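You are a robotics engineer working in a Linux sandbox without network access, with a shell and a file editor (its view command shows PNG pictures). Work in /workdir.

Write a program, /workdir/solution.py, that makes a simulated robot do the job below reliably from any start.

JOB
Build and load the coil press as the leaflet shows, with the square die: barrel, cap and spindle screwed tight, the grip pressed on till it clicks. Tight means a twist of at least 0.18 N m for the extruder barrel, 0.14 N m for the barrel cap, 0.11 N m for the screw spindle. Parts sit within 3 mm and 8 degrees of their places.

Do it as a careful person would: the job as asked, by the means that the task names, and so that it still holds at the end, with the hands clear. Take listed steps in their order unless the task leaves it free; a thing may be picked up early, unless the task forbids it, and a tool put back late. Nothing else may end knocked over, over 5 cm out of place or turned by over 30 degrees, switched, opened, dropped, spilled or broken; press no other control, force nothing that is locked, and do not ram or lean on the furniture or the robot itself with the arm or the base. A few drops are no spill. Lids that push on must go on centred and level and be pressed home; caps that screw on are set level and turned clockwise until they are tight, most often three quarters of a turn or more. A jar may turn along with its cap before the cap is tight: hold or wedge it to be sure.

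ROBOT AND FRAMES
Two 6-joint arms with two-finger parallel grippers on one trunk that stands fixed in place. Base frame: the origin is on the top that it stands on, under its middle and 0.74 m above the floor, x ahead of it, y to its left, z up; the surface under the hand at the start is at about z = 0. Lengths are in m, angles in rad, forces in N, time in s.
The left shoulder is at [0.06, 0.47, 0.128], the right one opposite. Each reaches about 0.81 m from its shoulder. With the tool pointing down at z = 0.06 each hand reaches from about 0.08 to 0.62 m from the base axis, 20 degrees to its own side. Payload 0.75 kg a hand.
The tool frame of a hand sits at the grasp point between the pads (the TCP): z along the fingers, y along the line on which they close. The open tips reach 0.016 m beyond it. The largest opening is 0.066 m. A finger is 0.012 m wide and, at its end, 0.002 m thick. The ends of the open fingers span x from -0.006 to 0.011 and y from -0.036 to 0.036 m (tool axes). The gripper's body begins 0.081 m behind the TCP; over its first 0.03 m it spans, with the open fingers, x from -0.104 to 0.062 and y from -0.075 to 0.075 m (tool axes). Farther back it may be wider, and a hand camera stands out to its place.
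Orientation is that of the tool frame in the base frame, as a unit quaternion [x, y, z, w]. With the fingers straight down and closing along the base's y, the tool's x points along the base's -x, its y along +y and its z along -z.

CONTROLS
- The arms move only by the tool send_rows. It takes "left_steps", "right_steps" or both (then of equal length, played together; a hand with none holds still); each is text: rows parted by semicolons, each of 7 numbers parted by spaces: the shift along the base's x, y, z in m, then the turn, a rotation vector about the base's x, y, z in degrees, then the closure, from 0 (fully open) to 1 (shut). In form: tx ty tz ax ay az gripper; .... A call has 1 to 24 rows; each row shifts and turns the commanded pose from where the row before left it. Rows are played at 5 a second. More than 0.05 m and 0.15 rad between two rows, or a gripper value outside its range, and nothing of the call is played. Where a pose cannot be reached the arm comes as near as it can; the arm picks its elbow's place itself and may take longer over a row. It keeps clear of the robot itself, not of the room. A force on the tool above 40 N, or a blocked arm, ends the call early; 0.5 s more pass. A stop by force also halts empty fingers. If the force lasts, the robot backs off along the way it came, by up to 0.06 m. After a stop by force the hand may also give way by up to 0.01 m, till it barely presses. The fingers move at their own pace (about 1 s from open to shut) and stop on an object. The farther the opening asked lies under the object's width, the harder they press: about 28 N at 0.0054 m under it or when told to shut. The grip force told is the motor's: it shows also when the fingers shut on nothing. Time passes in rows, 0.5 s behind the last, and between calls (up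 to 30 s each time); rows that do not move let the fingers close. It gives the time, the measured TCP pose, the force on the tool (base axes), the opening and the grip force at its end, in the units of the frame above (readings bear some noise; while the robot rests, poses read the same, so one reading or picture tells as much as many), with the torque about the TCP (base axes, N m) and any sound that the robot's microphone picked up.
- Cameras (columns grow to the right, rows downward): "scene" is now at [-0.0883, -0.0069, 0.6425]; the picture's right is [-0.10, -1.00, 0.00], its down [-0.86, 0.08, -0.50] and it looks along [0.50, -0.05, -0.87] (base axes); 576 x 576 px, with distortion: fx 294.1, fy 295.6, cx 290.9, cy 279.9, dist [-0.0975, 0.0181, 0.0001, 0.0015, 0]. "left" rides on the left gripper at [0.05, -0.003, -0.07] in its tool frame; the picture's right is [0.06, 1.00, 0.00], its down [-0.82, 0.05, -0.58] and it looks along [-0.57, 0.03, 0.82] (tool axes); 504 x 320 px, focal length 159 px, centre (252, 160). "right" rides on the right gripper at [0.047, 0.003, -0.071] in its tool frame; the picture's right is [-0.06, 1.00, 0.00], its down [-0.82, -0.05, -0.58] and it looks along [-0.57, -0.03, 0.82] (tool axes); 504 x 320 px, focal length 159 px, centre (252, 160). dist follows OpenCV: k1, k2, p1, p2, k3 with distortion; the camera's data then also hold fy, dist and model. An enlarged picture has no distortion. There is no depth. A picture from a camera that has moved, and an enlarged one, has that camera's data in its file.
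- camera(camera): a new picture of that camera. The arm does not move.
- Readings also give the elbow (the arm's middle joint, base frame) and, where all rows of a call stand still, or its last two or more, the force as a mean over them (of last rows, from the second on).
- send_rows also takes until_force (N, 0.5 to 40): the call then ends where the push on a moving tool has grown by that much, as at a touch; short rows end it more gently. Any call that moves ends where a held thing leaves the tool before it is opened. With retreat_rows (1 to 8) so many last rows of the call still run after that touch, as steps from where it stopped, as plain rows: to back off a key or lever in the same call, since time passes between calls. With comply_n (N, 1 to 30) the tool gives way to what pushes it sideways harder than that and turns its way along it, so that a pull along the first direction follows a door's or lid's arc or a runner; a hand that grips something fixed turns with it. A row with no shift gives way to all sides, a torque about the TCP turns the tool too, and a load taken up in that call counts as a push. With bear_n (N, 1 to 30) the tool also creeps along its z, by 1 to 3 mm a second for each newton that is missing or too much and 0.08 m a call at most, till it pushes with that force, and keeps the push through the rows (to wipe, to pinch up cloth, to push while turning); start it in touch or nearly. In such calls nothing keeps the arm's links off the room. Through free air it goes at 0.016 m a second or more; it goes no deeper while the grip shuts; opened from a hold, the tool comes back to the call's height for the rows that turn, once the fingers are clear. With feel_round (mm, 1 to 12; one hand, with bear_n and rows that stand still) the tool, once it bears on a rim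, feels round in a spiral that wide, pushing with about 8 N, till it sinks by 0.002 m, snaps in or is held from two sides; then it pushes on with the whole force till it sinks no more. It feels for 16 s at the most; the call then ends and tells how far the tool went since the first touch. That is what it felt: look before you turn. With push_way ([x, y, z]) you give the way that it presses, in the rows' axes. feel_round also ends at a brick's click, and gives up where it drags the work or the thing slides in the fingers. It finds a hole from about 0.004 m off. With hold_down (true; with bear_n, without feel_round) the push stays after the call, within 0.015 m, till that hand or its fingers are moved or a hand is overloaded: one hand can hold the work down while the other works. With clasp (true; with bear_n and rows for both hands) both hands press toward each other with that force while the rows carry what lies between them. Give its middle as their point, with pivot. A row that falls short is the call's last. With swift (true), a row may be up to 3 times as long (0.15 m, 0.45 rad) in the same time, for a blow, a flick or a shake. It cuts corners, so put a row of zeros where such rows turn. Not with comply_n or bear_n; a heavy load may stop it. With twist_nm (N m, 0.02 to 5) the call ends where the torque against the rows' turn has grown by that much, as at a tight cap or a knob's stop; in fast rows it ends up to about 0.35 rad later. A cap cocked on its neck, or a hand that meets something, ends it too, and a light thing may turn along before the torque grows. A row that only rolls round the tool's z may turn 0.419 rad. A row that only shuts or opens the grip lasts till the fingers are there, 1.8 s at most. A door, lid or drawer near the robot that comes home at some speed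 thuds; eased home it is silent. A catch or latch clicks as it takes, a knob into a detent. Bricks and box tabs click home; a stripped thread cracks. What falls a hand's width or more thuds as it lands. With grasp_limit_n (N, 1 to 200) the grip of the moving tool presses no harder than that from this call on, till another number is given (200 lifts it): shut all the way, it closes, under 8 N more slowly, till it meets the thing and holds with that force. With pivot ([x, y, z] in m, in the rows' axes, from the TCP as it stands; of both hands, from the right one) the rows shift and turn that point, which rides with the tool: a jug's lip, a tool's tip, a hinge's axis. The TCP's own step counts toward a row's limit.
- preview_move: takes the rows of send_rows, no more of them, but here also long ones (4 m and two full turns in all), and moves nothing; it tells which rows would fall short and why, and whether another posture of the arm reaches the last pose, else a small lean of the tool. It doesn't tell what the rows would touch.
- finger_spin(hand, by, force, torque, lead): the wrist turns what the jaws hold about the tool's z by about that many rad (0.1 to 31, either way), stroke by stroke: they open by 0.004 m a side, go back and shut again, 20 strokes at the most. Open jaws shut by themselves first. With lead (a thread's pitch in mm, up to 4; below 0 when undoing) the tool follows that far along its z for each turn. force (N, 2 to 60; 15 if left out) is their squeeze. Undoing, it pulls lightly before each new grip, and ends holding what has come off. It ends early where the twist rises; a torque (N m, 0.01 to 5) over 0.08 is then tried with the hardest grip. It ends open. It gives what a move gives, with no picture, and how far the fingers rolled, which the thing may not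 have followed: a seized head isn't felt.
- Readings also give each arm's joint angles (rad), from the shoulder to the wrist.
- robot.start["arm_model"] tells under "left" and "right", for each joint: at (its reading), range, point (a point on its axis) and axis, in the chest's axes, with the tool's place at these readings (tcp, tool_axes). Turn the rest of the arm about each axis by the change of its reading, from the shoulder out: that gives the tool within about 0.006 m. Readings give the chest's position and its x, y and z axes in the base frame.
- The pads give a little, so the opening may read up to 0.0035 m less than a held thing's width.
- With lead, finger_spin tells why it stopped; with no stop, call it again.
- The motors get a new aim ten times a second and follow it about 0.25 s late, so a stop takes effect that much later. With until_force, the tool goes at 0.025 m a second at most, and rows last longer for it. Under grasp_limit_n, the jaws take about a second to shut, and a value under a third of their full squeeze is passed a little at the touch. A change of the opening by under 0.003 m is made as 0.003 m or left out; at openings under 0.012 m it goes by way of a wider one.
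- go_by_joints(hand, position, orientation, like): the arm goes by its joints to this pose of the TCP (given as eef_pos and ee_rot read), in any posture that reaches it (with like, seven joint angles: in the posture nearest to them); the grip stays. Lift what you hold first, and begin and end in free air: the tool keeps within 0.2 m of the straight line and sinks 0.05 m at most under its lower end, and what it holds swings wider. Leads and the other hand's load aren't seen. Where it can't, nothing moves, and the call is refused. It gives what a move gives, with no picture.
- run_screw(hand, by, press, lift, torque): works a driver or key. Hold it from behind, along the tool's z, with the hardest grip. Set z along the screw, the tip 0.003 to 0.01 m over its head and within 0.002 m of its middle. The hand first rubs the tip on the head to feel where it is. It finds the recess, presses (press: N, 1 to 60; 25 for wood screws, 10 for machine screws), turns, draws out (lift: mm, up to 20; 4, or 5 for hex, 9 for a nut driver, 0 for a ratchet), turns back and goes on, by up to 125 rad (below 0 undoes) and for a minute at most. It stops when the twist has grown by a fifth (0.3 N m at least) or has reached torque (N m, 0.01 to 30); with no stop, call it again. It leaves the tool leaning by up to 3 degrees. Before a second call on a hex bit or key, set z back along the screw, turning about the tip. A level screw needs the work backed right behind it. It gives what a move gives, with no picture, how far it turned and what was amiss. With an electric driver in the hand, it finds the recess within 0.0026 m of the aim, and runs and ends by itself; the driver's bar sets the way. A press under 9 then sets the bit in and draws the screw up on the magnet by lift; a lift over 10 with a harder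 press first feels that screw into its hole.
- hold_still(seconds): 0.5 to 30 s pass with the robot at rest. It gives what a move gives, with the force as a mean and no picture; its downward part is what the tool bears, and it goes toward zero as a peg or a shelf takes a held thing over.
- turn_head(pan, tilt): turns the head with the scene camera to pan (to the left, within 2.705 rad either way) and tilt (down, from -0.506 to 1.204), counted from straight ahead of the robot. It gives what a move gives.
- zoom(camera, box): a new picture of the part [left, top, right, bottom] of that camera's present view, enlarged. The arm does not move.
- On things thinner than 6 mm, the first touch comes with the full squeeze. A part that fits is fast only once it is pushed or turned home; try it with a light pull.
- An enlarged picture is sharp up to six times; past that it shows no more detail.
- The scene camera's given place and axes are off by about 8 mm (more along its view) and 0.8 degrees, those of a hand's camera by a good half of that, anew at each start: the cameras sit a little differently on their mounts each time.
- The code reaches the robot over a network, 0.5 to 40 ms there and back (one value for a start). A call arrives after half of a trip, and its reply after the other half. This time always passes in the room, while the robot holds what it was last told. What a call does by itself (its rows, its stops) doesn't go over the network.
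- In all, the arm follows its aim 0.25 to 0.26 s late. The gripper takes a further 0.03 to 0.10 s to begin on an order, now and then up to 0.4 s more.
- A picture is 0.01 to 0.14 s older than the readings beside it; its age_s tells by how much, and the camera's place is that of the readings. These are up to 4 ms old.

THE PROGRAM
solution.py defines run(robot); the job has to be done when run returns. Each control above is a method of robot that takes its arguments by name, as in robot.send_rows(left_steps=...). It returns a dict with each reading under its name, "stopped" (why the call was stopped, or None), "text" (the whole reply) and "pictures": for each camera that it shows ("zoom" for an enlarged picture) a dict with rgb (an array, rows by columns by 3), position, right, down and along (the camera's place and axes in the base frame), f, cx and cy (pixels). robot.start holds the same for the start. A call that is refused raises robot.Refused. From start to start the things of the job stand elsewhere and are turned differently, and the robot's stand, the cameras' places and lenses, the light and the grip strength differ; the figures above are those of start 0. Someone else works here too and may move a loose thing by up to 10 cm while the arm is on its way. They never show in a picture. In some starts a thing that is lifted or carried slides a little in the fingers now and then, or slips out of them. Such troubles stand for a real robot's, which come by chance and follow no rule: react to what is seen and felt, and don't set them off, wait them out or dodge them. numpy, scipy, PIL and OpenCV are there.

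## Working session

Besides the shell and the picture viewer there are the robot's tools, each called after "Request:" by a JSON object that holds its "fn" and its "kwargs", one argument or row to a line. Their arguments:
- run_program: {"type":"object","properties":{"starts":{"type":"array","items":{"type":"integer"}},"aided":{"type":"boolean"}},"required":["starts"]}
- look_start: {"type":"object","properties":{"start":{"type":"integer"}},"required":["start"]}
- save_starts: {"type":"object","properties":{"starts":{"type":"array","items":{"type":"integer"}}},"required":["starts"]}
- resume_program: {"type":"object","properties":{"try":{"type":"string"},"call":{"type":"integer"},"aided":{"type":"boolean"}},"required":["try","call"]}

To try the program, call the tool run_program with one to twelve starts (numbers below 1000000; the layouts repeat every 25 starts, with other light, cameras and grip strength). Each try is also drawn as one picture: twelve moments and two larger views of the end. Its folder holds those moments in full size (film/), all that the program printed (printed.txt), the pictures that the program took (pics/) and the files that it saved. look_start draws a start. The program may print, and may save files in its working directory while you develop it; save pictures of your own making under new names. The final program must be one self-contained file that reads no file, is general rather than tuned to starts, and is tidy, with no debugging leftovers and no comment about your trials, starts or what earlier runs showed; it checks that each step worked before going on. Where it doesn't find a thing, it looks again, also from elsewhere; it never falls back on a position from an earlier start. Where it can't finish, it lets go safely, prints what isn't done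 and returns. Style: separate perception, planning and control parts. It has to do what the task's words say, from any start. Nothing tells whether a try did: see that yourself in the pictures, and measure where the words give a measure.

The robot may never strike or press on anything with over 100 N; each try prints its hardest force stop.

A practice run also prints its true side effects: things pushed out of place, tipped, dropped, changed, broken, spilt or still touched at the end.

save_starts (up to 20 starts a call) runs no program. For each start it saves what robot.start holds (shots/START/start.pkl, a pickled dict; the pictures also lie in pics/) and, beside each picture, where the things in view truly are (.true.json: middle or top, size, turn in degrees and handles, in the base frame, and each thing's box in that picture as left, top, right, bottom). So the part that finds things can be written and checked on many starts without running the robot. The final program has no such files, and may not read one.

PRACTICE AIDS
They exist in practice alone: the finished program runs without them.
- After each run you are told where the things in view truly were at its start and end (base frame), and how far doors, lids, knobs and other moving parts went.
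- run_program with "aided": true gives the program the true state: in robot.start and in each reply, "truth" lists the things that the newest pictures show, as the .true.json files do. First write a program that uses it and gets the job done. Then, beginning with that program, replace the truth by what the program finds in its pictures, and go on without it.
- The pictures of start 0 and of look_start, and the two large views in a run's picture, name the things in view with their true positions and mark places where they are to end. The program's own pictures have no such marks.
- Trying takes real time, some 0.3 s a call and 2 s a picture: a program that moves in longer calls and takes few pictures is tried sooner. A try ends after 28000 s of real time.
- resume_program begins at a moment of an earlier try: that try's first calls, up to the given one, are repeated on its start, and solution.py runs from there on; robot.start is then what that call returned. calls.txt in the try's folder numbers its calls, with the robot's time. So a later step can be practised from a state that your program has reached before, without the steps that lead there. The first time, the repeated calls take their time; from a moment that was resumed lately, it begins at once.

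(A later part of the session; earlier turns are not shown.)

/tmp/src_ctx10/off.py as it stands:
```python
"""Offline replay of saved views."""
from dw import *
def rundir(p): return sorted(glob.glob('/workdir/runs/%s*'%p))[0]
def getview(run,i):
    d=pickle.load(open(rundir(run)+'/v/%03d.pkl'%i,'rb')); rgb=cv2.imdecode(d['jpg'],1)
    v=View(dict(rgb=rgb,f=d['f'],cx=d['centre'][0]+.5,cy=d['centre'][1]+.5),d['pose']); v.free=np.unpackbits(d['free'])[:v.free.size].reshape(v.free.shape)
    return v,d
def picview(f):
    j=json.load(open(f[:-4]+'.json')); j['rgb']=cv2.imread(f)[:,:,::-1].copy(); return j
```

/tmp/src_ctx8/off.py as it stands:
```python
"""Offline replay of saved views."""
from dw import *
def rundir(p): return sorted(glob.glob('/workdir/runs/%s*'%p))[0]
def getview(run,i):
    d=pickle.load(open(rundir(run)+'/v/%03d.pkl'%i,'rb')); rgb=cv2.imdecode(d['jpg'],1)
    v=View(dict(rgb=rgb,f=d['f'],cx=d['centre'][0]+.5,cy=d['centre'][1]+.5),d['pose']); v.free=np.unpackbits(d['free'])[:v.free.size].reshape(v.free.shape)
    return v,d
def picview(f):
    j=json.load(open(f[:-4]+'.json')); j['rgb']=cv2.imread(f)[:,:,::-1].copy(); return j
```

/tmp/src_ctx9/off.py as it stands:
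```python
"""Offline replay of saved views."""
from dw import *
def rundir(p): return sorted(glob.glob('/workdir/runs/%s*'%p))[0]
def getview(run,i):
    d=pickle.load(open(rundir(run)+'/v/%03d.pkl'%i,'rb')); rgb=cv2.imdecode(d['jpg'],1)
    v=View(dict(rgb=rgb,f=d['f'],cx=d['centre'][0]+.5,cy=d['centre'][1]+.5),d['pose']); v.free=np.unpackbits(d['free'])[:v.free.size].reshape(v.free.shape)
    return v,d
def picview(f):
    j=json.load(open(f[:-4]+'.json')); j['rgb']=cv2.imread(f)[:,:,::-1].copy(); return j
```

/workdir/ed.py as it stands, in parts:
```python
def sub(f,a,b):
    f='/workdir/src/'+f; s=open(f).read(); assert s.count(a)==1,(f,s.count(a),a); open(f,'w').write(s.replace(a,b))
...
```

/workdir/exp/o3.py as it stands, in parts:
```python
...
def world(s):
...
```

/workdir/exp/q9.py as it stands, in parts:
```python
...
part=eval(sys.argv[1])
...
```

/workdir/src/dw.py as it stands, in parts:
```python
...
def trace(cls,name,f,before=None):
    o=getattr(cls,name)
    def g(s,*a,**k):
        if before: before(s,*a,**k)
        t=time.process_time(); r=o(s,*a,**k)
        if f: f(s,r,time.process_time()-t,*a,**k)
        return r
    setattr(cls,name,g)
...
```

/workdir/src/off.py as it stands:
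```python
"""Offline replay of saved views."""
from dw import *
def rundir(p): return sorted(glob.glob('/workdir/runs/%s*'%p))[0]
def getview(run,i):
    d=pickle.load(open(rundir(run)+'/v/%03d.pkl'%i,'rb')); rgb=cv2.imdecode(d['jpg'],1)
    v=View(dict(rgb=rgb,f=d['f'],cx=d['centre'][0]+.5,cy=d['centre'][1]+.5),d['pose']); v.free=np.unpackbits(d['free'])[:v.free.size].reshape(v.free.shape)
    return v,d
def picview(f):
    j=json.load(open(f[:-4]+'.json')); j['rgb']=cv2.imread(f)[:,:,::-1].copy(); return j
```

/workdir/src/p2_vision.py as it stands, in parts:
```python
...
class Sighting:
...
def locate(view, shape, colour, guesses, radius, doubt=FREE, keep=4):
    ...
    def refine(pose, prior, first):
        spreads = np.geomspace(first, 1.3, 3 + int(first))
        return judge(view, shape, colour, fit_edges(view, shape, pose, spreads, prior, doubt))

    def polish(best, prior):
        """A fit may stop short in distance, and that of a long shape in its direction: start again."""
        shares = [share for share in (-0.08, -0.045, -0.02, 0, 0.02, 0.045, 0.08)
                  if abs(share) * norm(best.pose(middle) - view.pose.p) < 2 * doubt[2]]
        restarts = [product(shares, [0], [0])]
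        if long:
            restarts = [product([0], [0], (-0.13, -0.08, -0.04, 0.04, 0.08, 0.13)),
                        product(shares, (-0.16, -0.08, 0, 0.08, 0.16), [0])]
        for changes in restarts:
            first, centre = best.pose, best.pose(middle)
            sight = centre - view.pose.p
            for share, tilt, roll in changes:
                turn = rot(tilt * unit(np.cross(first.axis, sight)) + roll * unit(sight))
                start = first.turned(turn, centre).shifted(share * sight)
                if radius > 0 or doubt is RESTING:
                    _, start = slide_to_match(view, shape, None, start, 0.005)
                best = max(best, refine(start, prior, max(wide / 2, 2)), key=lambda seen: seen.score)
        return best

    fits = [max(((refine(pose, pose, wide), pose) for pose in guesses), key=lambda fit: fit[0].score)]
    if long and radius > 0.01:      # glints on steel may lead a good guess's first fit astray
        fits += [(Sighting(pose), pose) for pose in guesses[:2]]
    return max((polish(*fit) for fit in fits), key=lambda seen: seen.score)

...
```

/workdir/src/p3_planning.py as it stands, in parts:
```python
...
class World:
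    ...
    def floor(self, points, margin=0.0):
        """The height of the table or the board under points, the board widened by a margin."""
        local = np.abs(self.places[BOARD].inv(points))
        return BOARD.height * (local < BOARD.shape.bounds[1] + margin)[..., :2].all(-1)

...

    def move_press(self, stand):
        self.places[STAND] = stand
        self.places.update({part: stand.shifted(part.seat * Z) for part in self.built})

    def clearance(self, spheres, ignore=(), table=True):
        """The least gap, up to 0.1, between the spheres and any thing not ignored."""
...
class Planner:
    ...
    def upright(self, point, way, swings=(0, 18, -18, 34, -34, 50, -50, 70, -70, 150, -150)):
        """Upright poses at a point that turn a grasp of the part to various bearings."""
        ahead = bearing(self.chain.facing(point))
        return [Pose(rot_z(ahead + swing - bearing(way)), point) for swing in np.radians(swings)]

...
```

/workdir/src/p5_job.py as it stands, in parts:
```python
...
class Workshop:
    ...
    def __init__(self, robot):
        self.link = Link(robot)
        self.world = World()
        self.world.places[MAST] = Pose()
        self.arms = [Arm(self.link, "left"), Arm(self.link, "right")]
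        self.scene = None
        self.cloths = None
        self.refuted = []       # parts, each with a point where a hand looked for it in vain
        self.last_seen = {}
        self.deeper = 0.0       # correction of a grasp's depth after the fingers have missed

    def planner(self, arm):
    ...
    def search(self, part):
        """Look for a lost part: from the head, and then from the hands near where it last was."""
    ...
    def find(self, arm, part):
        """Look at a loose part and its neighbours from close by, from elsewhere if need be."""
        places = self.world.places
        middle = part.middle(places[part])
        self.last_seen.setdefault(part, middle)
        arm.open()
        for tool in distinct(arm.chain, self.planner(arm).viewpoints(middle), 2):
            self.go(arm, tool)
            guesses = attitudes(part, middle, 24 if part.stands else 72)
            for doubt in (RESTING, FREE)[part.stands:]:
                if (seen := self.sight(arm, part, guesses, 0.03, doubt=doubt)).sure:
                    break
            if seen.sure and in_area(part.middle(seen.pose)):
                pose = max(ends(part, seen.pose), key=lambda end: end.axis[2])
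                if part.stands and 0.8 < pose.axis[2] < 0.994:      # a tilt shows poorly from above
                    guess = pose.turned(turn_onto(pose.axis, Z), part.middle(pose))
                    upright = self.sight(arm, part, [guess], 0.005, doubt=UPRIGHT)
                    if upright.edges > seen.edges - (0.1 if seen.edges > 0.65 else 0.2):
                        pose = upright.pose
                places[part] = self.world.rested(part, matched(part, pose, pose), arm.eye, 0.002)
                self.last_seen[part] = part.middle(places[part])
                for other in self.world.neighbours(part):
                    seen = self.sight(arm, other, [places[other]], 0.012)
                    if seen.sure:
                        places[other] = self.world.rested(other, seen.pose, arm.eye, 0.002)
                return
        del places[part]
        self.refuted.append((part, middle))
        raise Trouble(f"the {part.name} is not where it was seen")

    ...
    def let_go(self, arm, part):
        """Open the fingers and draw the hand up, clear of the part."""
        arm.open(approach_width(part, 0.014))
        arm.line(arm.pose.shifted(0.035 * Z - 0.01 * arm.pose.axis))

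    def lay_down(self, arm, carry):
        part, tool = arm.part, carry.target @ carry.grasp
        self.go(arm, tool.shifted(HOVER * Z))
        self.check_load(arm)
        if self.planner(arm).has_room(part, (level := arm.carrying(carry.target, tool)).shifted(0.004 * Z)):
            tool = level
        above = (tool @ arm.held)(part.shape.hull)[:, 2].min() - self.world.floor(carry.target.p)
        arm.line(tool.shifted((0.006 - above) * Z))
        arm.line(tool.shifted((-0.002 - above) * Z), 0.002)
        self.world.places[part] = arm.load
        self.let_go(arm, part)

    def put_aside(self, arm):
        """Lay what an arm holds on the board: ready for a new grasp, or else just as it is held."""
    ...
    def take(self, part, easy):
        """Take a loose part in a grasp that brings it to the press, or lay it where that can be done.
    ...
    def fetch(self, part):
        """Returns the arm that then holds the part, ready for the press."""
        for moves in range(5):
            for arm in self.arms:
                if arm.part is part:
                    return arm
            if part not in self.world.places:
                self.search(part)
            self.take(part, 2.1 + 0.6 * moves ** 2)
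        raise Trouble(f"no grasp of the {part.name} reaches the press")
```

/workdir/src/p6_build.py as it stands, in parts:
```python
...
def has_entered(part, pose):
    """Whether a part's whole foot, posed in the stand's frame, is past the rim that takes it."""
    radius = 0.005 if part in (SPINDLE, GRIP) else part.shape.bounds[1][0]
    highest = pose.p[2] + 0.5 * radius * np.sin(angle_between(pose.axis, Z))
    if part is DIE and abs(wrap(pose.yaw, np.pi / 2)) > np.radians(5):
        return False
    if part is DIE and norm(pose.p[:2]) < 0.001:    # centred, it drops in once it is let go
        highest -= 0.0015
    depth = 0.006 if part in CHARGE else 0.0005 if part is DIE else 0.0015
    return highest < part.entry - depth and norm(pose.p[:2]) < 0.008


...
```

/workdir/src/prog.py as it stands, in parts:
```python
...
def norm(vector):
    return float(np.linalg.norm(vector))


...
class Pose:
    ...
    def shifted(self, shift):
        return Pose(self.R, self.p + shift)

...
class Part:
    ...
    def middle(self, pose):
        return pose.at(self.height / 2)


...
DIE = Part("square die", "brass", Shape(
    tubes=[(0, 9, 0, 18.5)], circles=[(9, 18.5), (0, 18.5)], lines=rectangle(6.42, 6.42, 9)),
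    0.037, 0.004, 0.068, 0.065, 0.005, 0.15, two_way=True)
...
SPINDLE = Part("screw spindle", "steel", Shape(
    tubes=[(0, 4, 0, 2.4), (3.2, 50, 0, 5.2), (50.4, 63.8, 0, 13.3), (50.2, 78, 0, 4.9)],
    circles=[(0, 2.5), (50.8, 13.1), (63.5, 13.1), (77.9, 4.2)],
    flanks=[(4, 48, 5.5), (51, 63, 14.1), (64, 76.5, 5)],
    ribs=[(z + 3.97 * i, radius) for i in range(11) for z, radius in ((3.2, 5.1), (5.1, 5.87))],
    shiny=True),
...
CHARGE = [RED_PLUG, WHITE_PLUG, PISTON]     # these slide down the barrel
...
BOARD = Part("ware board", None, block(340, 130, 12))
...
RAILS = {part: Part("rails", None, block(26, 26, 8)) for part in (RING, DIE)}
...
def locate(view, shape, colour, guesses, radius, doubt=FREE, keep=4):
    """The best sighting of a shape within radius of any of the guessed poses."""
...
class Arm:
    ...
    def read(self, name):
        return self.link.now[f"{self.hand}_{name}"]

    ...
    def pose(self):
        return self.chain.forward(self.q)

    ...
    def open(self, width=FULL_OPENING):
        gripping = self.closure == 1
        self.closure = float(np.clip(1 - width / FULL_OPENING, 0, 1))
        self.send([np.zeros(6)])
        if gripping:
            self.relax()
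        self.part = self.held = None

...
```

```bash
cd /workdir && cat > /tmp/e.py <<'EOF'
from ed import *
sub('p6_build.py', """    depth = 0.006 if part in CHARGE else 0.0005 if part is DIE else 0.0015
""", """    depth = 0.006 if part in CHARGE else {DIE: 0.0005, SPINDLE: 0.0045}.get(part, 0.0015)
""")
sub('p2_vision.py', """                best = max(best, refine(start, prior, max(wide / 2, 2)), key=lambda seen: seen.score)
        return best
""", """                best = max(best, refine(start, prior, max(wide / 2, 2)), key=lambda seen: seen.score)
        if len(shape.ribs) and long:    # a thread also fits some turns off
            starts = [best.pose.shifted(by * best.pose.axis) for by in np.arange(-0.012, 0.013, 0.002)]
            best = max(best, *(refine(start, start, 2.5) for start in starts),
                       key=lambda seen: seen.score + seen.edges)
        return best
""")
sub('p3_planning.py', """    def move_press(self, stand):
""", """    def may_lean(self, part, pose):
        \"\"\"Whether rails, the board's edge or a thing next to it could prop a part up.\"\"\"
        outline = pose(part.shape.hull)
        spheres = np.column_stack([outline, np.zeros(len(outline))])
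        return (part in RAILS or self.floor(outline, 0.004).max() > self.floor(outline, -0.004).min()
                or self.clearance(spheres, [part, BOARD], False) < 0.003)

    def move_press(self, stand):
""")
sub('p5_job.py', """                    if upright.edges > seen.edges - (0.1 if seen.edges > 0.65 else 0.2):
""", """                    leeway = 0.1 if seen.edges > 0.65 else 0.2
                    if upright.edges > seen.edges - (leeway if self.world.may_lean(part, pose) else 0.3):
""")
sub('p5_job.py', """        for moves in range(5):
            for arm in self.arms:
                if arm.part is part:
                    return arm
            if part not in self.world.places:
                self.search(part)
            self.take(part, 2.1 + 0.6 * moves ** 2)
""", """        for moves in range(5):
            for arm in self.arms:
                if arm.part is part:
                    return arm
            if self.laid_down.count(part) >= 8:
                break
            if part not in self.world.places:
                self.search(part)
            self.take(part, 2.1 + 0.6 * moves ** 2)
""")
sub('p5_job.py', """        self.last_seen = {}
""", """        self.last_seen = {}
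        self.laid_down = []     # a part for each time that it was moved to another spot
""")
sub('p5_job.py', """        self.world.places[part] = arm.load
        self.let_go(arm, part)
""", """        self.world.places[part] = arm.load
        self.laid_down.append(part)
        self.let_go(arm, part)
""")
EOF
PYTHONPATH=. python /tmp/e.py && ./mk.sh; cat src/dw.py | head -150; cat exp/q9.py
```

```text
"""Practice wrapper round prog: traces to a file, crops, checkpoints."""
from dv import *
import prog, copyreg, traceback, builtins
S=type('S',(),dict(n=0,crops=0,shop=None,truth={},wall={},t=0.,t0=time.time(),f=None,log=[]))
def say(*a):
    if S.f is None: S.f=open('trace.txt','a',buffering=1)
    builtins.print('#%d t%.0f'%(S.n,S.t),*a,file=S.f)
def pr(*a):
    say('>>',*a); builtins.print('#%d'%S.n,*a)
prog.print=pr
def tdict(r):
    t=r.get('truth')
    if t is None: return {}
    return {x['name']:x for x in (t['things'] if isinstance(t,dict) else t)}
_call=Link.__call__
def call(s,control,**k):
    w=time.time()
    try: r=_call(s,control,**k)
    finally: S.n+=1
    S.wall[control]=S.wall.get(control,np.zeros(3))+[1,time.time()-w,sum(v.count(';')+1 for a,v in k.items() if 'steps' in a)]
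    S.t=r.get('t',S.t); S.truth.update(tdict(r)); S.fresh=tdict(r)
    S.log.append((control,k,{a:b for a,b in r.items() if a not in('pictures','truth')}))
    if r.get('stopped'): say('STOP',r['stopped'][:110])
    if control=='send_rows':
        h=[l for l in r['text'].split('\n') if 'heard' in l or 'short' in l]
        if h: say('TEXT',h)
    return r
Link.__call__=call
STATIC={**{p.name:p for p in vars(prog).values() if isinstance(p,Part)},**{'rails '+k.name:p for k,p in RAILS.items()}}
def getpart(n): return STATIC[n]
def mkpart(d): return Part(**d)
def redpart(p):
    for k,v in STATIC.items():
        if v is p: return getpart,(k,)
    return mkpart,(dict(vars(p)),)
copyreg.pickle(Part,redpart)
def save(w,tag):
    r=w.link.robot; w.link.robot=None; w.calls=S.n
    pickle.dump(w,open('ck_%s.pkl'%tag,'wb')); w.link.robot=r; say('checkpoint',tag,'call',S.n)
def fix(w):
    h=w.cloths.shape; h.bounds[1][2]=.065; h.give=getattr(h,'give',.004); w.deeper=getattr(w,'deeper',0.); BARREL.shape.shiny=True
def load(robot,path):
    w=pickle.load(open(path,'rb')); w.link.robot=robot; S.n=w.calls; S.shop=w; fix(w); return w
def trace(cls,name,f,before=None):
    o=getattr(cls,name)
    def g(s,*a,**k):
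        if before: before(s,*a,**k)
        t=time.process_time(); r=o(s,*a,**k)
        if f: f(s,r,time.process_time()-t,*a,**k)
        return r
    setattr(cls,name,g)
def mm(p): return '[%s]'%' '.join('%.1f'%(1000*v) for v in p)
def pp(P): return mm(P.p)+'(%.2f %.2f %.2f)'%tuple(P.axis)
def tr(name):
    t=getattr(S,'fresh',{}).get(name)
    if not t: return ''
    s=S.truth.get('extruder stand'); 
    rel=np.array(t['centre'])-[*s['centre'][:2],s['foot_top_z'][0]] if s and 'foot_top_z' in s else np.array(t['centre'])
    return 'TRUE mid-stand %s y%.0f t%.0f'%(mm(rel),t['yaw'],t['tilt'])
def keep(im,txt):
    os.makedirs('c',exist_ok=True)
    if im.shape[1]<504: im=cv2.copyMakeBorder(im,0,0,0,504-im.shape[1],0)
    cv2.putText(im,'%d #%d %s'%(S.crops,S.n,txt),(3,13),0,0.45,(0,255,255),1,cv2.LINE_AA); cv2.imwrite('c/%03d.jpg'%S.crops,im); S.crops+=1
_look=Arm.look
def look(s,*a,**k):
    S.view=_look(s,*a,**k); return S.view
Arm.look=look
def on_sight(s,r,t,arm,part,guesses,radius,shape=None,doubt=None):
    v=S.view; shape=shape or part.shape
    os.makedirs('v',exist_ok=True)
    pickle.dump(dict(jpg=cv2.imencode('.png',v.rgb)[1],f=v.f,centre=v.centre,pose=v.pose,free=np.packbits(v.free),part=part,guesses=guesses,radius=radius,shape=shape,doubt=doubt,result=r),open('v/%03d.pkl'%S.crops,'wb'))
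    st=s.world.places[STAND]
    say(' c%d'%S.crops,arm.hand[0],part.name[-12:],pp(r.pose),'e%.2f c%.2f s%.2f'%(r.edges,r.colour,r.score),'d',mm(part.middle(r.pose)-part.middle(guesses[0])),'%.1fs'%t,
        *(('mid-stand',mm(part.middle(r.pose)-st.p),tr(part.name)) if tr(part.name) else ()))
    keep(draw(v,shape,r.pose,k=320/v.rgb.shape[0]),'%s e%.2f c%.2f s%.2f'%(part.name,r.edges,r.colour,r.score))
trace(Workshop,'sight',on_sight)
def on_survey(s,r,t):
    for p,P in s.world.places.items():
        if p.name not in('cloths','camera mast','rails'): say('  place',p.name,pp(P),'yaw %.0f'%np.degrees(P.yaw))
    say('survey %.1fs'%t); v=S.table; im=v.rgb[:,:,::-1].copy(); im[v.free==0]=im[v.free==0]*.7
    for p,P in s.world.places.items():
        if p in ORDER+BYSTANDERS+[STAND,BOARD]: draw(v,p.shape,P,im,1)
    cv2.imwrite('survey%d.jpg'%S.n,im)
trace(Workshop,'survey',on_survey)
_over=prog.overhead
def over(*a,**k):
    S.table=_over(*a,**k); return S.table
prog.overhead=over
trace(Workshop,'calibrate',lambda s,r,t,arm: say('calibrated',arm.hand,np.degrees(arm.offsets),mm(arm.shift)))
trace(Workshop,'pick',lambda s,r,t,arm,part,c: say('picked held',pp(arm.held),'op',arm.opening) if r else say('lies otherwise'),
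      lambda s,arm,part,c: say('PICK',arm.hand[0],part.name,'cost %.1f lean %.0f tool'%(c.cost,np.degrees(np.arcsin(-c.grasp.R[2,0]))),np.round((c.source@c.grasp).axis,2),'->',pp(c.target)))
trace(Workshop,'check_load',lambda s,r,t,arm: say('held',pp(arm.held),'op',arm.opening))
trace(Workshop,'lay_down',None,lambda s,arm,c: say('LAY',arm.hand[0],arm.part.name,pp(c.target)))
trace(Workshop,'search',None,lambda s,part: say('SEARCH',part.name))
trace(Workshop,'set_up',lambda s,r,t,pan: save(s,'setup'))
trace(Arm,'shut',lambda s,r,t,n: say('shut',n,'op %.1f F %.0f'%(s.opening*1000,s.read('finger_force'))) if not S.quiet else 0)
S.quiet=False
def on_follow(s,r,t,path,*a,**k):
    if S.lead and s.part:
        st=S.shop.world.places[STAND]; say('    foot',mm(s.load.p-st.p),'aim',mm((s.chain.forward(path[-1])@s.held).p-st.p),'tilt %.2f'%angle_between(s.load.axis,Z),'F',np.round(s.read('wrist_force')).astype(int))
S.lead=False
trace(Arm,'follow',on_follow)
def on_lead(s,r,t,arm,part,level,trim): say('led in',r,mm(arm.load.p-s.stand.p),'tilt %.2f'%angle_between(arm.load.axis,Z),'F',np.round(arm.read('wrist_force')),'op %.1f'%(arm.opening*1000))
trace(Job,'lead_in',on_lead,lambda s,arm,part,level,trim: say('LEAD',arm.hand[0],part.name,'lean %.0f'%np.degrees(angle_between(level.axis,-Z)),'stretch %.2f'%arm.chain.stretch(level),mm(trim)))
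trace(Job,'lead_in',lambda *a: setattr(S,'lead',False),lambda *a: setattr(S,'lead',True))
trace(Job,'hook_on',lambda s,r,t,arm,level,trim: on_lead(s,r,t,arm,RING,level,trim),lambda s,arm,level,trim: say('HOOK',arm.hand[0],'lean %.0f'%np.degrees(angle_between(level.axis,-Z)),'ahead',np.round(unit((level(PINCH)-level(arm.held.p))*[1,1,0]),2),mm(trim)))
trace(Job,'hook_on',lambda *a: setattr(S,'lead',False),lambda *a: setattr(S,'lead',True))
trace(Workshop,'calibrate_by',lambda s,r,t,arm,part,ch: say('by',part.name,r))
trace(Job,'inspect',lambda s,r,t,arm,part,*a,**k: say('  on press',pp(r.pose),'yaw %.0f'%np.degrees(r.pose.yaw)))
def b_stroke(*a): S.quiet=True
def on_stroke(s,r,t,arm,part,start,angle,vig):
    S.quiet=False; L=S.log[-3][2]
    say('stroke %.0f deg v%d Mz %.2f'%(np.degrees(angle),vig,L[arm.hand+'_moment'][2]),'op %.1f F%.0f'%(L[arm.hand+'_opening']*1000,L[arm.hand+'_finger_force']),'TWIST' if r else '')
trace(Job,'stroke',on_stroke,b_stroke)
trace(Arm,'bear_down',lambda s,r,t: setattr(S,'lead',False),lambda s: setattr(S,'lead',True))
trace(Job,'install',None,lambda s,part: (save(s.shop,str(ORDER.index(part))),say('=====',part.name,'wall %.0f'%(time.time()-S.t0))))
trace(Planner,'delivery',lambda s,r,t,part,src: say('  delivery',s.arm.hand[0],'cost %.1f %.1fs'%(r.cost,t)) if not S.quiet else 0)
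_f=prog.ferrying
def ferry2(*a):
    t=time.process_time(); S.quiet=True; r=_f(*a); S.quiet=False; say('  ferry',a[2].hand,'%.1f s cost %.1f'%(time.process_time()-t,r.cost)); return r
prog.ferrying=ferry2
trace(Workshop,'__init__',lambda s,r,t,robot: setattr(S,'shop',s))
def guarded(f):
    try: f()
    except Exception:
        say(traceback.format_exc()); builtins.print(traceback.format_exc()[-900:])
    finally:
        say('end wall %.0f cpu %.0f'%(time.time()-S.t0,time.process_time()),S.wall); pickle.dump(({},S.log),open('log.pkl','wb'))
def full(robot): guarded(lambda: prog.run(robot))
def resume(robot,path,upto=9):
    def go():
        w=load(robot,path); keep_all=list(ORDER); job=Job(w)
        try:
            for part in ORDER[len(w.world.built):upto]:
                job.install(part); w.world.built.append(part); w.world.move_press(job.stand); pr('The',part.name,'is in place.')
        except Trouble as e: pr('Stopped',e)
        save(w,'end')
        if upto==9: retreat(w)
    guarded(go)
import sys; sys.path.insert(0,'/workdir/src')
from off import *
import re
part=eval(sys.argv[1])
for d in sorted(glob.glob('/workdir/runs/05[34]*')):
    T=open(d+'/trace.txt').read().split('\n'); n=0; o=[]
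    for l in T:
        m=re.search(r' c(\d+) . '+part.name[-12:]+r' \[(.*?)\].*mid-stand \[(.*?)\] TRUE mid-stand \[(.*?)\] \S+ t(\d+)',l)
        if m and n<3:
            v,D=getview(d.split('/')[-1],int(m[1]))
            if D['radius']==.01 and D['shape'].screen is None:
                n+=1; g=D['guesses'][0]; r=D['result']
                true=part.middle(r.pose)+(np.array(m[4].split(),float)-np.array(m[3].split(),float))/1000
                a=locate(v,part.shape,None,[g],.01); b=locate(v,part.shape,None,[g],.003,CLOSE)
                f=lambda s:'s%.2f e%.2f %5.1f'%(s.score,s.edges,1000*(part.middle(s.pose)-true)@g.axis)
                if norm(a.pose.p-b.pose.p)>.002: print(d[-7:],m[1],'view %.0f'%np.degrees(angle_between(part.middle(g)-v.pose.p,g.axis)),'guess %5.1f'%(1000*(part.middle(g)-true)@g.axis),'| wide',f(a),'| close',f(b),flush=True)
                else: o.append(1)
```

```bash
cd /workdir && cat > exp/q11.py <<'EOF'
import sys; sys.path.insert(0,'/workdir/src')
from off import *
import re,time
part=SPINDLE
for d in sorted(glob.glob('/workdir/runs/054*'))[int(sys.argv[1])::2]:
    T=open(d+'/trace.txt').read().split('\n'); o=[]
    for l in T:
        m=re.search(r' c(\d+) . '+part.name[-12:]+r' \[(.*?)\].*mid-stand \[(.*?)\] TRUE mid-stand \[(.*?)\] \S+ t(\d+)',l)
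        if m:
            v,D=getview(d.split('/')[-1],int(m[1]))
            if D['radius']<=.015:
                r=D['result']
                true=part.middle(r.pose)+(np.array(m[4].split(),float)-np.array(m[3].split(),float))/1000
                col=None if D['shape'] is not part.shape or True else part.colour
                a=locate(v,D['shape'],None,D['guesses'],D['radius'],FREE if D['doubt'] is None else D['doubt'])
                f=lambda s:'%.1f(%.0f)'%(1000*(part.middle(s.pose)-true)@s.pose.axis,100*s.edges)
                o.append('%s%s:'%(m[1],'p' if D['shape'].screen is not None else '')+(f(r)+'>'+f(a) if norm(a.pose.p-r.pose.p)>.001 else '%.0f'%(1000*(part.middle(r.pose)-true)@r.pose.axis)))
    print(d[-3:],*o,flush=True)
EOF
export OMP_NUM_THREADS=1; (python exp/q11.py 0 > /tmp/a0 2>&1 &  python exp/q11.py 1 > /tmp/a1 2>&1; wait); cat /tmp/a0 /tmp/a1
```

```text
167 91:1 108:2 109:1 111:-2 112p:-2 114p:159 116p:162.1(19)>147.0(24) 119:1 120:1 122:-1 123p:-3 124p:-1.5(54)>-1.2(59) 125p:-2.7(55)>-2.5(60) 126p:-2.7(58)>-2.6(63) 127p:-3 128p:-3 129p:-3
180 113:-1 114:-2 116:-1 117p:0 119p:-1 120p:-1 121p:-2 122p:-2 123p:-1 124p:-2 125p:-2 126p:-2 127p:-2
185 111:-7 112:-6 114:-2 115p:-4 117p:4 118p:-2 119p:-2 120p:-2 121p:-2 122p:-2 123p:-2
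211 91:-3 92:-3 93:-2 95:-5 96:-5 98:-2 99p:-1 100p:-1 101p:-1 102p:-1 103p:-2 104p:-2 105p:-2
216 69:0 98:-2 99:-2 100:-3 102:-3 103:-3 105:-2 106p:-2 107p:-2 108p:-2 109p:-1 110p:-3 111p:-2 112p:-2
220 83:-3 84:-3 85:-3 87:-0 88:-1 90:-1 91p:-1 92p:-1 93p:-1 94p:-1 95p:-1 96p:-1 97p:-1
179 101:-9 102:-9 104:-0 105p:-2 107p:-0 108p:-1 109p:-1 110p:-1 111p:-1 112p:-1 113p:-1 114p:-1
181 93:-2 94:-1 95:-3.1(48)>-1.3(49) 96:-3 98:-5 99:-4 101:1 102p:-0 103p:1 104p:1 105p:1 106p:0 107p:1 108p:1
188 78:-3 79:-3 81:0 82p:-0 83p:1 84p:1 85p:0 86p:0 87p:1
212 87:-4.6(55)>-11.8(69) 88:-5.8(61)>-9.6(67) 89:5.4(58)>1.7(63) 91:-0 92:-1 94:-2 95p:-1 96p:-1 97p:-2 98p:-2 99p:-2 100p:-2 101p:-2 102p:-2 103p:-2
218 86:-5 87:-6 88:-3 90:-1 91:-1 93:-1 94p:-1 95p:-1 96p:-1 97p:-2 98p:-2 99p:-1 100p:-2 101p:-1
221 86:16 88:5.9(56)>2.1(65) 89:8.7(61)>1.2(68) 90:3.1(56)>-0.6(61) 92:0 93:0 95:-1 96p:-1 97p:-1 98p:-1 99p:-1 100p:-1 101p:-1 102p:-1 103p:-1
```

Request:
{"fn": "run_program", "kwargs": {
  "starts": [235,223,224,240,242,229,230,233,238,227,239,244],
  "aided": true
}}

```text
start 235: the program ran to its end; ended at 1855 s after 839 calls; force stops 2, the hardest at 40 N; side effects: none; picture: runs/055_start235/film.png
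truly, at the start (base frame, m): extruder stand middle [0.479, -0.107, 0.046], turned 155.0 degrees; sealing ring middle [0.49, -0.345, 0.023], turned 90.0 degrees; square die middle [0.58, -0.295, 0.023], turned 90.0 degrees; terracotta clay plug middle [0.675, 0.029, 0.012], turned -36.0 degrees; white clay plug middle [0.417, 0.027, 0.024], turned 37.0 degrees; extruder piston middle [0.503, 0.048, 0.022], turned -107.0 degrees; extruder barrel middle [0.652, -0.33, 0.032], turned 6.0 degrees; barrel cap middle [0.408, 0.11, 0.023], turned 134.0 degrees; screw spindle middle [0.33, 0.238, 0.012], turned 159.0 degrees; black hand grip middle [0.583, 0.225, 0.022], turned -102.0 degrees; coil press leaflet middle [0.206, -0.119, 0.133], turned 102.0 degrees; coil press ware board middle [0.51, -0.075, 0.02], turned 90.0 degrees; strap die middle [0.58, -0.225, 0.023], turned 90.0 degrees; round die middle [0.58, -0.365, 0.023], turned 90.0 degrees; blue towel middle [0.323, -0.541, 0.019], its own corners [[0.266, -0.623, 0.001], [0.216, -0.476, 0.002], [0.312, -0.466, 0.029], [0.437, -0.581, 0.001]], 25% lying open; teal t-shirt middle [0.382, 0.415, 0.035], its own corners (two of the hem, then the upper outer ends) [[0.462, 0.409, 0.002], [0.383, 0.389, 0.001], [0.364, 0.513, 0.001], [0.442, 0.342, 0.003]], the middle of its top edge [0.289, 0.467, 0.002], 18% lying open
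truly, at the end (base frame, m): extruder stand middle [0.464, -0.11, 0.046], turned 159.0 degrees; sealing ring middle [0.465, -0.109, 0.064], turned 94.0 degrees; terracotta clay plug middle [0.464, -0.11, 0.098], turned -101.0 degrees; white clay plug middle [0.464, -0.111, 0.122], turned -12.0 degrees; extruder piston middle [0.465, -0.111, 0.144], turned -143.0 degrees; extruder barrel middle [0.464, -0.11, 0.114], turned 23.0 degrees; barrel cap middle [0.464, -0.11, 0.161], turned -142.0 degrees; screw spindle middle [0.464, -0.11, 0.193], turned 143.0 degrees; black hand grip middle [0.464, -0.11, 0.227], turned 167.0 degrees; blue towel middle [0.323, -0.541, 0.019], its own corners [[0.266, -0.623, 0.001], [0.216, -0.476, 0.002], [0.312, -0.466, 0.029], [0.437, -0.581, 0.001]], 25% lying open; teal t-shirt middle [0.382, 0.415, 0.035], its own corners (two of the hem, then the upper outer ends) [[0.462, 0.409, 0.002], [0.383, 0.389, 0.001], [0.364, 0.513, 0.001], [0.442, 0.342, 0.003]], the middle of its top edge [0.289, 0.467, 0.002], 18% lying open; folded teal t-shirt middle [0.545, 0.668, 0.031], turned 91.0 degrees; folded teal t-shirt middle [0.537, 0.663, 0.01], turned 89.0 degrees; round die middle [0.579, -0.366, 0.023], turned 90.0 degrees
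#95 The sealing ring is in place.
#131 The square die is in place.
#235 The extruder barrel is down and turns no more under a twist of 0.23 N m.
#237 The extruder barrel is in place.
#291 The terracotta clay plug is in place.
#344 The white clay plug is in place.
#403 The extruder piston is in place.
#513 The barrel cap is down and turns no more under a twist of 0.18 N m.
#515 The barrel cap is in place.
#545 The screw spindle stayed on the rim.
#549 Trouble: stopped in row 7 (left hand): the force on the tool passed its limit at 40 N (the readings are from after the stop); the commanded pose is now the measured one.
#557 Trouble: the screw spindle sat awry in the fingers.
#678 The screw spindle is down and turns no more under a twist of 0.14 N m.
#680 The screw spindle is in place.
#697 Trouble: the fingers missed the black hand grip.
#711 Trouble: the fingers missed the black hand grip.
#720 Trouble: the black hand grip does not lie as it was seen.
#737 Trouble: the black hand grip does not lie as it was seen.
#761 Trouble: the fingers missed the black hand grip.
#772 Trouble: the fingers missed the black hand grip.
#786 Trouble: the fingers missed the black hand grip.
#800 Trouble: the fingers missed the black hand grip.
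#837 The black hand grip is in place.
#837 The coil press is built and loaded.

start 223: the program ran to its end; ended at 1492 s after 680 calls; force stops 0; side effects: none; picture: runs/055_start223/film.png
truly, at the start (base frame, m): extruder stand middle [0.514, -0.097, 0.046], turned -80.0 degrees; sealing ring middle [0.489, -0.344, 0.023], turned 91.0 degrees; square die middle [0.578, -0.293, 0.023], turned 91.0 degrees; terracotta clay plug middle [0.415, -0.12, 0.024], turned 91.0 degrees; white clay plug middle [0.528, 0.143, 0.024], turned -21.0 degrees; extruder piston middle [0.606, 0.112, 0.022], turned -178.0 degrees; extruder barrel middle [0.49, -0.231, 0.037], turned 72.0 degrees; barrel cap middle [0.408, 0.03, 0.023], turned 94.0 degrees; screw spindle middle [0.512, 0.251, 0.024], turned 131.0 degrees; black hand grip middle [0.603, 0.276, 0.02], turned -169.0 degrees; coil press leaflet middle [0.204, -0.052, 0.133], turned 77.0 degrees; folded teal t-shirt middle [0.546, 0.668, 0.031], turned 91.0 degrees; folded teal t-shirt middle [0.537, 0.663, 0.01], turned 89.0 degrees; coil press ware board middle [0.504, -0.074, 0.02], turned 91.0 degrees; teal t-shirt middle [0.382, 0.415, 0.035], its own corners (two of the hem, then the upper outer ends) [[0.462, 0.409, 0.002], [0.383, 0.389, 0.001], [0.364, 0.513, 0.001], [0.442, 0.341, 0.003]], the middle of its top edge [0.289, 0.467, 0.002], 18% lying open; strap die middle [0.577, -0.223, 0.023], turned 91.0 degrees
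truly, at the end (base frame, m): extruder stand middle [0.511, -0.098, 0.046], turned -80.0 degrees; sealing ring middle [0.511, -0.098, 0.064], turned 93.0 degrees; extruder barrel middle [0.511, -0.098, 0.114], turned -62.0 degrees; barrel cap middle [0.511, -0.098, 0.161], turned -93.0 degrees; screw spindle middle [0.511, -0.098, 0.193], turned -154.0 degrees; black hand grip middle [0.511, -0.098, 0.227], turned 54.0 degrees; blue towel middle [0.322, -0.541, 0.019], its own corners [[0.266, -0.623, 0.001], [0.216, -0.476, 0.002], [0.312, -0.466, 0.029], [0.437, -0.581, 0.001]], 25% lying open; teal t-shirt middle [0.382, 0.415, 0.035], its own corners (two of the hem, then the upper outer ends) [[0.462, 0.409, 0.002], [0.383, 0.389, 0.001], [0.364, 0.513, 0.001], [0.442, 0.341, 0.003]], the middle of its top edge [0.289, 0.467, 0.002], 18% lying open; folded teal t-shirt middle [0.546, 0.668, 0.031], turned 91.0 degrees; folded teal t-shirt middle [0.537, 0.663, 0.01], turned 89.0 degrees; round die middle [0.578, -0.363, 0.023], turned 91.0 degrees
#100 The sealing ring is in place.
#127 The square die is in place.
#250 The extruder barrel is down and turns no more under a twist of 0.23 N m.
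#252 The extruder barrel is in place.
#281 The terracotta clay plug is in place.
#338 The white clay plug is in place.
#388 The extruder piston is in place.
#473 The barrel cap is down and turns no more under a twist of 0.18 N m.
#475 The barrel cap is in place.
#615 The screw spindle is down and turns no more under a twist of 0.14 N m.
#617 The screw spindle is in place.
#678 The black hand grip is in place.
#678 The coil press is built and loaded.

start 224: the program ran to its end; ended at 1849 s after 826 calls; force stops 0; side effects: none; picture: runs/055_start224/film.png
truly, at the start (base frame, m): extruder stand middle [0.53, -0.075, 0.046], turned 90.0 degrees; sealing ring middle [0.49, -0.345, 0.023], turned 90.0 degrees; square die middle [0.58, -0.295, 0.023], turned 90.0 degrees; terracotta clay plug middle [0.394, -0.023, 0.024], turned 4.0 degrees; white clay plug middle [0.665, 0.101, 0.016], turned 88.0 degrees; extruder piston middle [0.653, 0.158, 0.016], turned -167.0 degrees; extruder barrel middle [0.373, -0.282, 0.032], turned -168.0 degrees; barrel cap middle [0.411, 0.054, 0.023], turned 68.0 degrees; screw spindle middle [0.408, 0.182, 0.024], turned 20.0 degrees; black hand grip middle [0.563, 0.222, 0.022], turned -84.0 degrees; coil press leaflet middle [0.214, 0.012, 0.133], turned 85.0 degrees; folded teal t-shirt middle [0.545, 0.668, 0.031], turned 91.0 degrees; folded teal t-shirt middle [0.537, 0.663, 0.01], turned 89.0 degrees; coil press ware board middle [0.51, -0.075, 0.02], turned 90.0 degrees; teal t-shirt middle [0.382, 0.415, 0.035], its own corners (two of the hem, then the upper outer ends) [[0.462, 0.409, 0.002], [0.383, 0.389, 0.001], [0.364, 0.513, 0.001], [0.442, 0.342, 0.003]], the middle of its top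 edge [0.289, 0.467, 0.002], 18% lying open; strap die middle [0.58, -0.225, 0.023], turned 90.0 degrees
truly, at the end (base frame, m): extruder stand middle [0.53, -0.074, 0.046], turned 89.0 degrees; sealing ring middle [0.529, -0.073, 0.064], turned 91.0 degrees; extruder barrel middle [0.53, -0.074, 0.114], turned 52.0 degrees; barrel cap middle [0.53, -0.074, 0.161], turned -129.0 degrees; screw spindle middle [0.53, -0.075, 0.193], turned -155.0 degrees; black hand grip middle [0.53, -0.075, 0.227], turned -145.0 degrees; blue towel middle [0.323, -0.541, 0.019], its own corners [[0.266, -0.623, 0.001], [0.216, -0.476, 0.002], [0.312, -0.466, 0.029], [0.437, -0.581, 0.001]], 25% lying open; teal t-shirt middle [0.382, 0.415, 0.035], its own corners (two of the hem, then the upper outer ends) [[0.462, 0.409, 0.002], [0.383, 0.389, 0.001], [0.364, 0.513, 0.001], [0.442, 0.342, 0.003]], the middle of its top edge [0.289, 0.467, 0.002], 18% lying open; folded teal t-shirt middle [0.545, 0.668, 0.031], turned 91.0 degrees; folded teal t-shirt middle [0.537, 0.663, 0.01], turned 89.0 degrees; round die middle [0.58, -0.365, 0.023], turned 90.0 degrees
#100 The sealing ring is in place.
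#131 The square die is in place.
#252 The extruder barrel is down and turns no more under a twist of 0.23 N m.
#254 The extruder barrel is in place.
#285 The terracotta clay plug is in place.
#348 The white clay plug is in place.
#413 The extruder piston is not in its seat.
#427 Trouble: the extruder piston is not where it was seen.
#433 The extruder piston is in place.
#557 The barrel cap is down and turns no more under a twist of 0.18 N m.
#559 The barrel cap is in place.
#730 The screw spindle is down and turns no more under a twist of 0.14 N m.
#732 The screw spindle is in place.
#764 Trouble: the black hand grip does not lie as it was seen.
#782 Trouble: the black hand grip does not lie as it was seen.
#824 The black hand grip is in place.
#824 The coil press is built and loaded.

start 240: the program ran to its end; ended at 1575 s after 725 calls; force stops 0; side effects: none; picture: runs/055_start240/film.png
truly, at the start (base frame, m): extruder stand middle [0.601, 0.149, 0.045], turned -8.0 degrees; sealing ring middle [0.485, -0.344, 0.023], turned 89.0 degrees; square die middle [0.576, -0.295, 0.023], turned 89.0 degrees; terracotta clay plug middle [0.352, 0.06, 0.016], turned 85.0 degrees; white clay plug middle [0.639, 0.034, 0.024], turned 112.0 degrees; extruder piston middle [0.438, 0.0, 0.022], turned 28.0 degrees; extruder barrel middle [0.403, -0.245, 0.037], turned -139.0 degrees; barrel cap middle [0.439, 0.123, 0.023], turned 2.0 degrees; screw spindle middle [0.407, 0.18, 0.024], turned -118.0 degrees; black hand grip middle [0.572, 0.278, 0.018], turned 115.0 degrees; coil press leaflet middle [0.223, -0.082, 0.133], turned 88.0 degrees; coil press ware board middle [0.509, -0.074, 0.02], turned 89.0 degrees; strap die middle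 [0.577, -0.225, 0.023], turned 89.0 degrees; round die middle [0.575, -0.365, 0.023], turned 89.0 degrees; teal t-shirt middle [0.382, 0.415, 0.035], its own corners (two of the hem, then the upper outer ends) [[0.462, 0.409, 0.002], [0.383, 0.389, 0.001], [0.364, 0.513, 0.001], [0.442, 0.341, 0.003]], the middle of its top edge [0.289, 0.467, 0.002], 18% lying open
truly, at the end (base frame, m): extruder stand middle [0.602, 0.147, 0.045], turned -9.0 degrees; sealing ring middle [0.603, 0.146, 0.063], turned 75.0 degrees; terracotta clay plug middle [0.604, 0.147, 0.097], turned 65.0 degrees; white clay plug middle [0.605, 0.148, 0.121], turned 61.0 degrees; extruder piston middle [0.605, 0.148, 0.143], turned 93.0 degrees; extruder barrel middle [0.604, 0.147, 0.113], turned -5.0 degrees; barrel cap middle [0.605, 0.147, 0.16], turned -69.0 degrees; screw spindle middle [0.606, 0.147, 0.192], turned 138.0 degrees; black hand grip middle [0.607, 0.147, 0.226], turned 32.0 degrees; blue towel middle [0.322, -0.541, 0.019], its own corners [[0.266, -0.623, 0.001], [0.216, -0.476, 0.002], [0.312, -0.466, 0.029], [0.437, -0.581, 0.001]], 25% lying open; teal t-shirt middle [0.382, 0.415, 0.035], its own corners (two of the hem, then the upper outer ends) [[0.462, 0.409, 0.002], [0.383, 0.389, 0.001], [0.364, 0.513, 0.001], [0.442, 0.341, 0.003]], the middle of its top edge [0.289, 0.467, 0.002], 18% lying open; folded teal t-shirt middle [0.546, 0.668, 0.031], turned 91.0 degrees; folded teal t-shirt middle [0.537, 0.663, 0.01], turned 89.0 degrees; round die middle [0.575, -0.365, 0.023], turned 89.0 degrees
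#125 The sealing ring is in place.
#178 The square die stayed on the rim.
#197 The square die is in place.
#342 The extruder barrel is down and turns no more under a twist of 0.23 N m.
#344 The extruder barrel is in place.
#373 The terracotta clay plug is in place.
#403 The white clay plug is in place.
#432 The extruder piston is in place.
#532 The barrel cap is down and turns no more under a twist of 0.18 N m.
#534 The barrel cap is in place.
#688 The screw spindle is down and turns no more under a twist of 0.14 N m.
#690 The screw spindle is in place.
#723 The black hand grip is in place.
#723 The coil press is built and loaded.

start 242: the program ran to its end; ended at 1689 s after 757 calls; force stops 0; side effects: none; picture: runs/055_start242/film.png
truly, at the start (base frame, m): extruder stand middle [0.458, -0.138, 0.046], turned 168.0 degrees; sealing ring middle [0.49, -0.345, 0.023], turned 90.0 degrees; square die middle [0.58, -0.295, 0.023], turned 90.0 degrees; terracotta clay plug middle [0.413, 0.012, 0.024], turned 33.0 degrees; white clay plug middle [0.405, 0.127, 0.024], turned -30.0 degrees; extruder piston middle [0.664, 0.041, 0.01], turned 132.0 degrees; extruder barrel middle [0.388, -0.332, 0.032], turned 79.0 degrees; barrel cap middle [0.474, 0.154, 0.023], turned 17.0 degrees; screw spindle middle [0.475, 0.235, 0.024], turned -27.0 degrees; black hand grip middle [0.622, 0.198, 0.022], turned -170.0 degrees; coil press leaflet middle [0.245, -0.033, 0.133], turned 89.0 degrees; coil press ware board middle [0.51, -0.075, 0.02], turned 90.0 degrees; strap die middle [0.58, -0.225, 0.023], turned 90.0 degrees; round die middle [0.58, -0.365, 0.023], turned 90.0 degrees; teal t-shirt middle [0.382, 0.415, 0.035], its own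 corners (two of the hem, then the upper outer ends) [[0.462, 0.409, 0.002], [0.383, 0.389, 0.001], [0.364, 0.513, 0.001], [0.442, 0.342, 0.003]], the middle of its top edge [0.289, 0.467, 0.002], 18% lying open; blue towel middle [0.323, -0.541, 0.019], its own corners [[0.266, -0.623, 0.001], [0.216, -0.476, 0.002], [0.312, -0.466, 0.029], [0.437, -0.581, 0.001]], 25% lying open
truly, at the end (base frame, m): extruder stand middle [0.457, -0.139, 0.046], turned 168.0 degrees; sealing ring middle [0.456, -0.138, 0.064], turned 114.0 degrees; terracotta clay plug middle [0.457, -0.139, 0.098], turned 2.0 degrees; white clay plug middle [0.457, -0.138, 0.122], turned -89.0 degrees; extruder piston middle [0.457, -0.139, 0.144], turned 21.0 degrees; extruder barrel middle [0.457, -0.139, 0.114], turned -4.0 degrees; barrel cap middle [0.457, -0.139, 0.161], turned 177.0 degrees; screw spindle middle [0.457, -0.139, 0.193], turned -74.0 degrees; black hand grip middle [0.458, -0.139, 0.227], turned 117.0 degrees; blue towel middle [0.323, -0.541, 0.019], its own corners [[0.266, -0.623, 0.001], [0.216, -0.476, 0.002], [0.312, -0.466, 0.029], [0.437, -0.581, 0.001]], 25% lying open; teal t-shirt middle [0.382, 0.415, 0.035], its own corners (two of the hem, then the upper outer ends) [[0.462, 0.409, 0.002], [0.383, 0.389, 0.001], [0.364, 0.513, 0.001], [0.442, 0.342, 0.003]], the middle of its top edge [0.289, 0.467, 0.002], 18% lying open; folded teal t-shirt middle [0.545, 0.668, 0.031], turned 91.0 degrees; folded teal t-shirt middle [0.537, 0.663, 0.01], turned 89.0 degrees; round die middle [0.58, -0.365, 0.023], turned 90.0 degrees
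#97 The sealing ring is in place.
#119 The square die stayed on the rim.
#135 The square die is in place.
#235 The extruder barrel is down and turns no more under a twist of 0.23 N m.
#237 The extruder barrel is in place.
#271 The terracotta clay plug is in place.
#336 The white clay plug is in place.
#393 The extruder piston is in place.
#526 The barrel cap is down and turns no more under a twist of 0.18 N m.
#528 The barrel cap is in place.
#684 The screw spindle is down and turns no more under a twist of 0.14 N m.
#686 The screw spindle is in place.
#755 The black hand grip is in place.
#755 The coil press is built and loaded.

start 229: the program ran to its end; ended at 1819 s after 883 calls; force stops 0; side effects: none; picture: runs/055_start229/film.png
truly, at the start (base frame, m): extruder stand middle [0.547, -0.071, 0.046], turned 91.0 degrees; sealing ring middle [0.512, -0.342, 0.023], turned 91.0 degrees; square die middle [0.601, -0.29, 0.023], turned 91.0 degrees; terracotta clay plug middle [0.435, -0.033, 0.024], turned 168.0 degrees; white clay plug middle [0.61, 0.038, 0.024], turned 93.0 degrees; extruder piston middle [0.538, 0.117, 0.022], turned -100.0 degrees; extruder barrel middle [0.368, -0.244, 0.025], turned -171.0 degrees; barrel cap middle [0.415, 0.087, 0.023], turned 151.0 degrees; screw spindle middle [0.341, 0.164, 0.012], turned -111.0 degrees; black hand grip middle [0.594, 0.261, 0.022], turned 106.0 degrees; coil press leaflet middle [0.233, -0.094, 0.133], turned 91.0 degrees; coil press ware board middle [0.527, -0.072, 0.02], turned 91.0 degrees; teal t-shirt middle [0.382, 0.415, 0.035], its own corners (two of the hem, then the upper outer ends) [[0.462, 0.409, 0.002], [0.383, 0.389, 0.001], [0.364, 0.513, 0.001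], [0.442, 0.341, 0.003]], the middle of its top edge [0.289, 0.467, 0.002], 18% lying open; strap die middle [0.599, -0.22, 0.023], turned 91.0 degrees; round die middle [0.602, -0.36, 0.023], turned 91.0 degrees
truly, at the end (base frame, m): extruder stand middle [0.543, -0.073, 0.046], turned 91.0 degrees; sealing ring middle [0.543, -0.074, 0.064], turned 23.0 degrees; square die middle [0.543, -0.074, 0.081], turned 90.0 degrees; terracotta clay plug middle [0.543, -0.073, 0.098], turned 115.0 degrees; white clay plug middle [0.542, -0.073, 0.122], turned -7.0 degrees; extruder piston middle [0.543, -0.073, 0.144], turned -169.0 degrees; extruder barrel middle [0.543, -0.073, 0.114], turned -46.0 degrees; barrel cap middle [0.543, -0.073, 0.162], turned -24.0 degrees; screw spindle middle [0.543, -0.073, 0.193], turned 144.0 degrees; black hand grip middle [0.543, -0.073, 0.227], turned 52.0 degrees; blue towel middle [0.322, -0.541, 0.019], its own corners [[0.266, -0.623, 0.001], [0.216, -0.476, 0.002], [0.312, -0.466, 0.029], [0.437, -0.581, 0.001]], 25% lying open; teal t-shirt middle [0.382, 0.415, 0.035], its own corners (two of the hem, then the upper outer ends) [[0.462, 0.409, 0.002], [0.383, 0.389, 0.001], [0.364, 0.513, 0.001], [0.442, 0.341, 0.003]], the middle of its top edge [0.289, 0.467, 0.002], 18% lying open; folded teal t-shirt middle [0.546, 0.668, 0.031], turned 91.0 degrees; folded teal t-shirt middle [0.537, 0.663, 0.01], turned 89.0 degrees
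#96 The sealing ring is in place.
#124 The square die is in place.
#366 The extruder barrel is down and turns no more under a twist of 0.23 N m.
#368 The extruder barrel is in place.
#397 The terracotta clay plug is in place.
#462 The white clay plug is in place.
#523 The extruder piston is in place.
#673 The barrel cap is down and turns no more under a twist of 0.18 N m.
#675 The barrel cap is in place.
#704 The screw spindle stayed on the rim.
#707 Trouble: the screw spindle slipped out of the fingers.
#823 The screw spindle is down and turns no more under a twist of 0.14 N m.
#825 The screw spindle is in place.
#881 The black hand grip is in place.
#881 The coil press is built and loaded.

start 230: the program ran to its end; ended at 1947 s after 980 calls; force stops 0; side effects: none; picture: runs/055_start230/film.png
truly, at the start (base frame, m): extruder stand middle [0.535, -0.034, 0.046], turned -88.0 degrees; sealing ring middle [0.49, -0.345, 0.023], turned 90.0 degrees; square die middle [0.58, -0.295, 0.023], turned 90.0 degrees; terracotta clay plug middle [0.477, 0.115, 0.024], turned -91.0 degrees; white clay plug middle [0.418, 0.052, 0.024], turned -167.0 degrees; extruder piston middle [0.577, 0.155, 0.022], turned 178.0 degrees; extruder barrel middle [0.395, -0.325, 0.036], turned 139.0 degrees; barrel cap middle [0.651, 0.135, 0.02], turned 180.0 degrees; screw spindle middle [0.356, 0.158, 0.012], turned -133.0 degrees; black hand grip middle [0.385, 0.237, 0.022], turned 5.0 degrees; coil press leaflet middle [0.23, -0.075, 0.133], turned 90.0 degrees; coil press ware board middle [0.51, -0.075, 0.02], turned 90.0 degrees; strap die middle [0.58, -0.225, 0.023], turned 90.0 degrees; teal t-shirt middle [0.382, 0.415, 0.035], its own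 corners (two of the hem, then the upper outer ends) [[0.462, 0.409, 0.002], [0.383, 0.389, 0.001], [0.364, 0.513, 0.001], [0.442, 0.341, 0.003]], the middle of its top edge [0.289, 0.467, 0.002], 18% lying open; round die middle [0.58, -0.365, 0.023], turned 90.0 degrees
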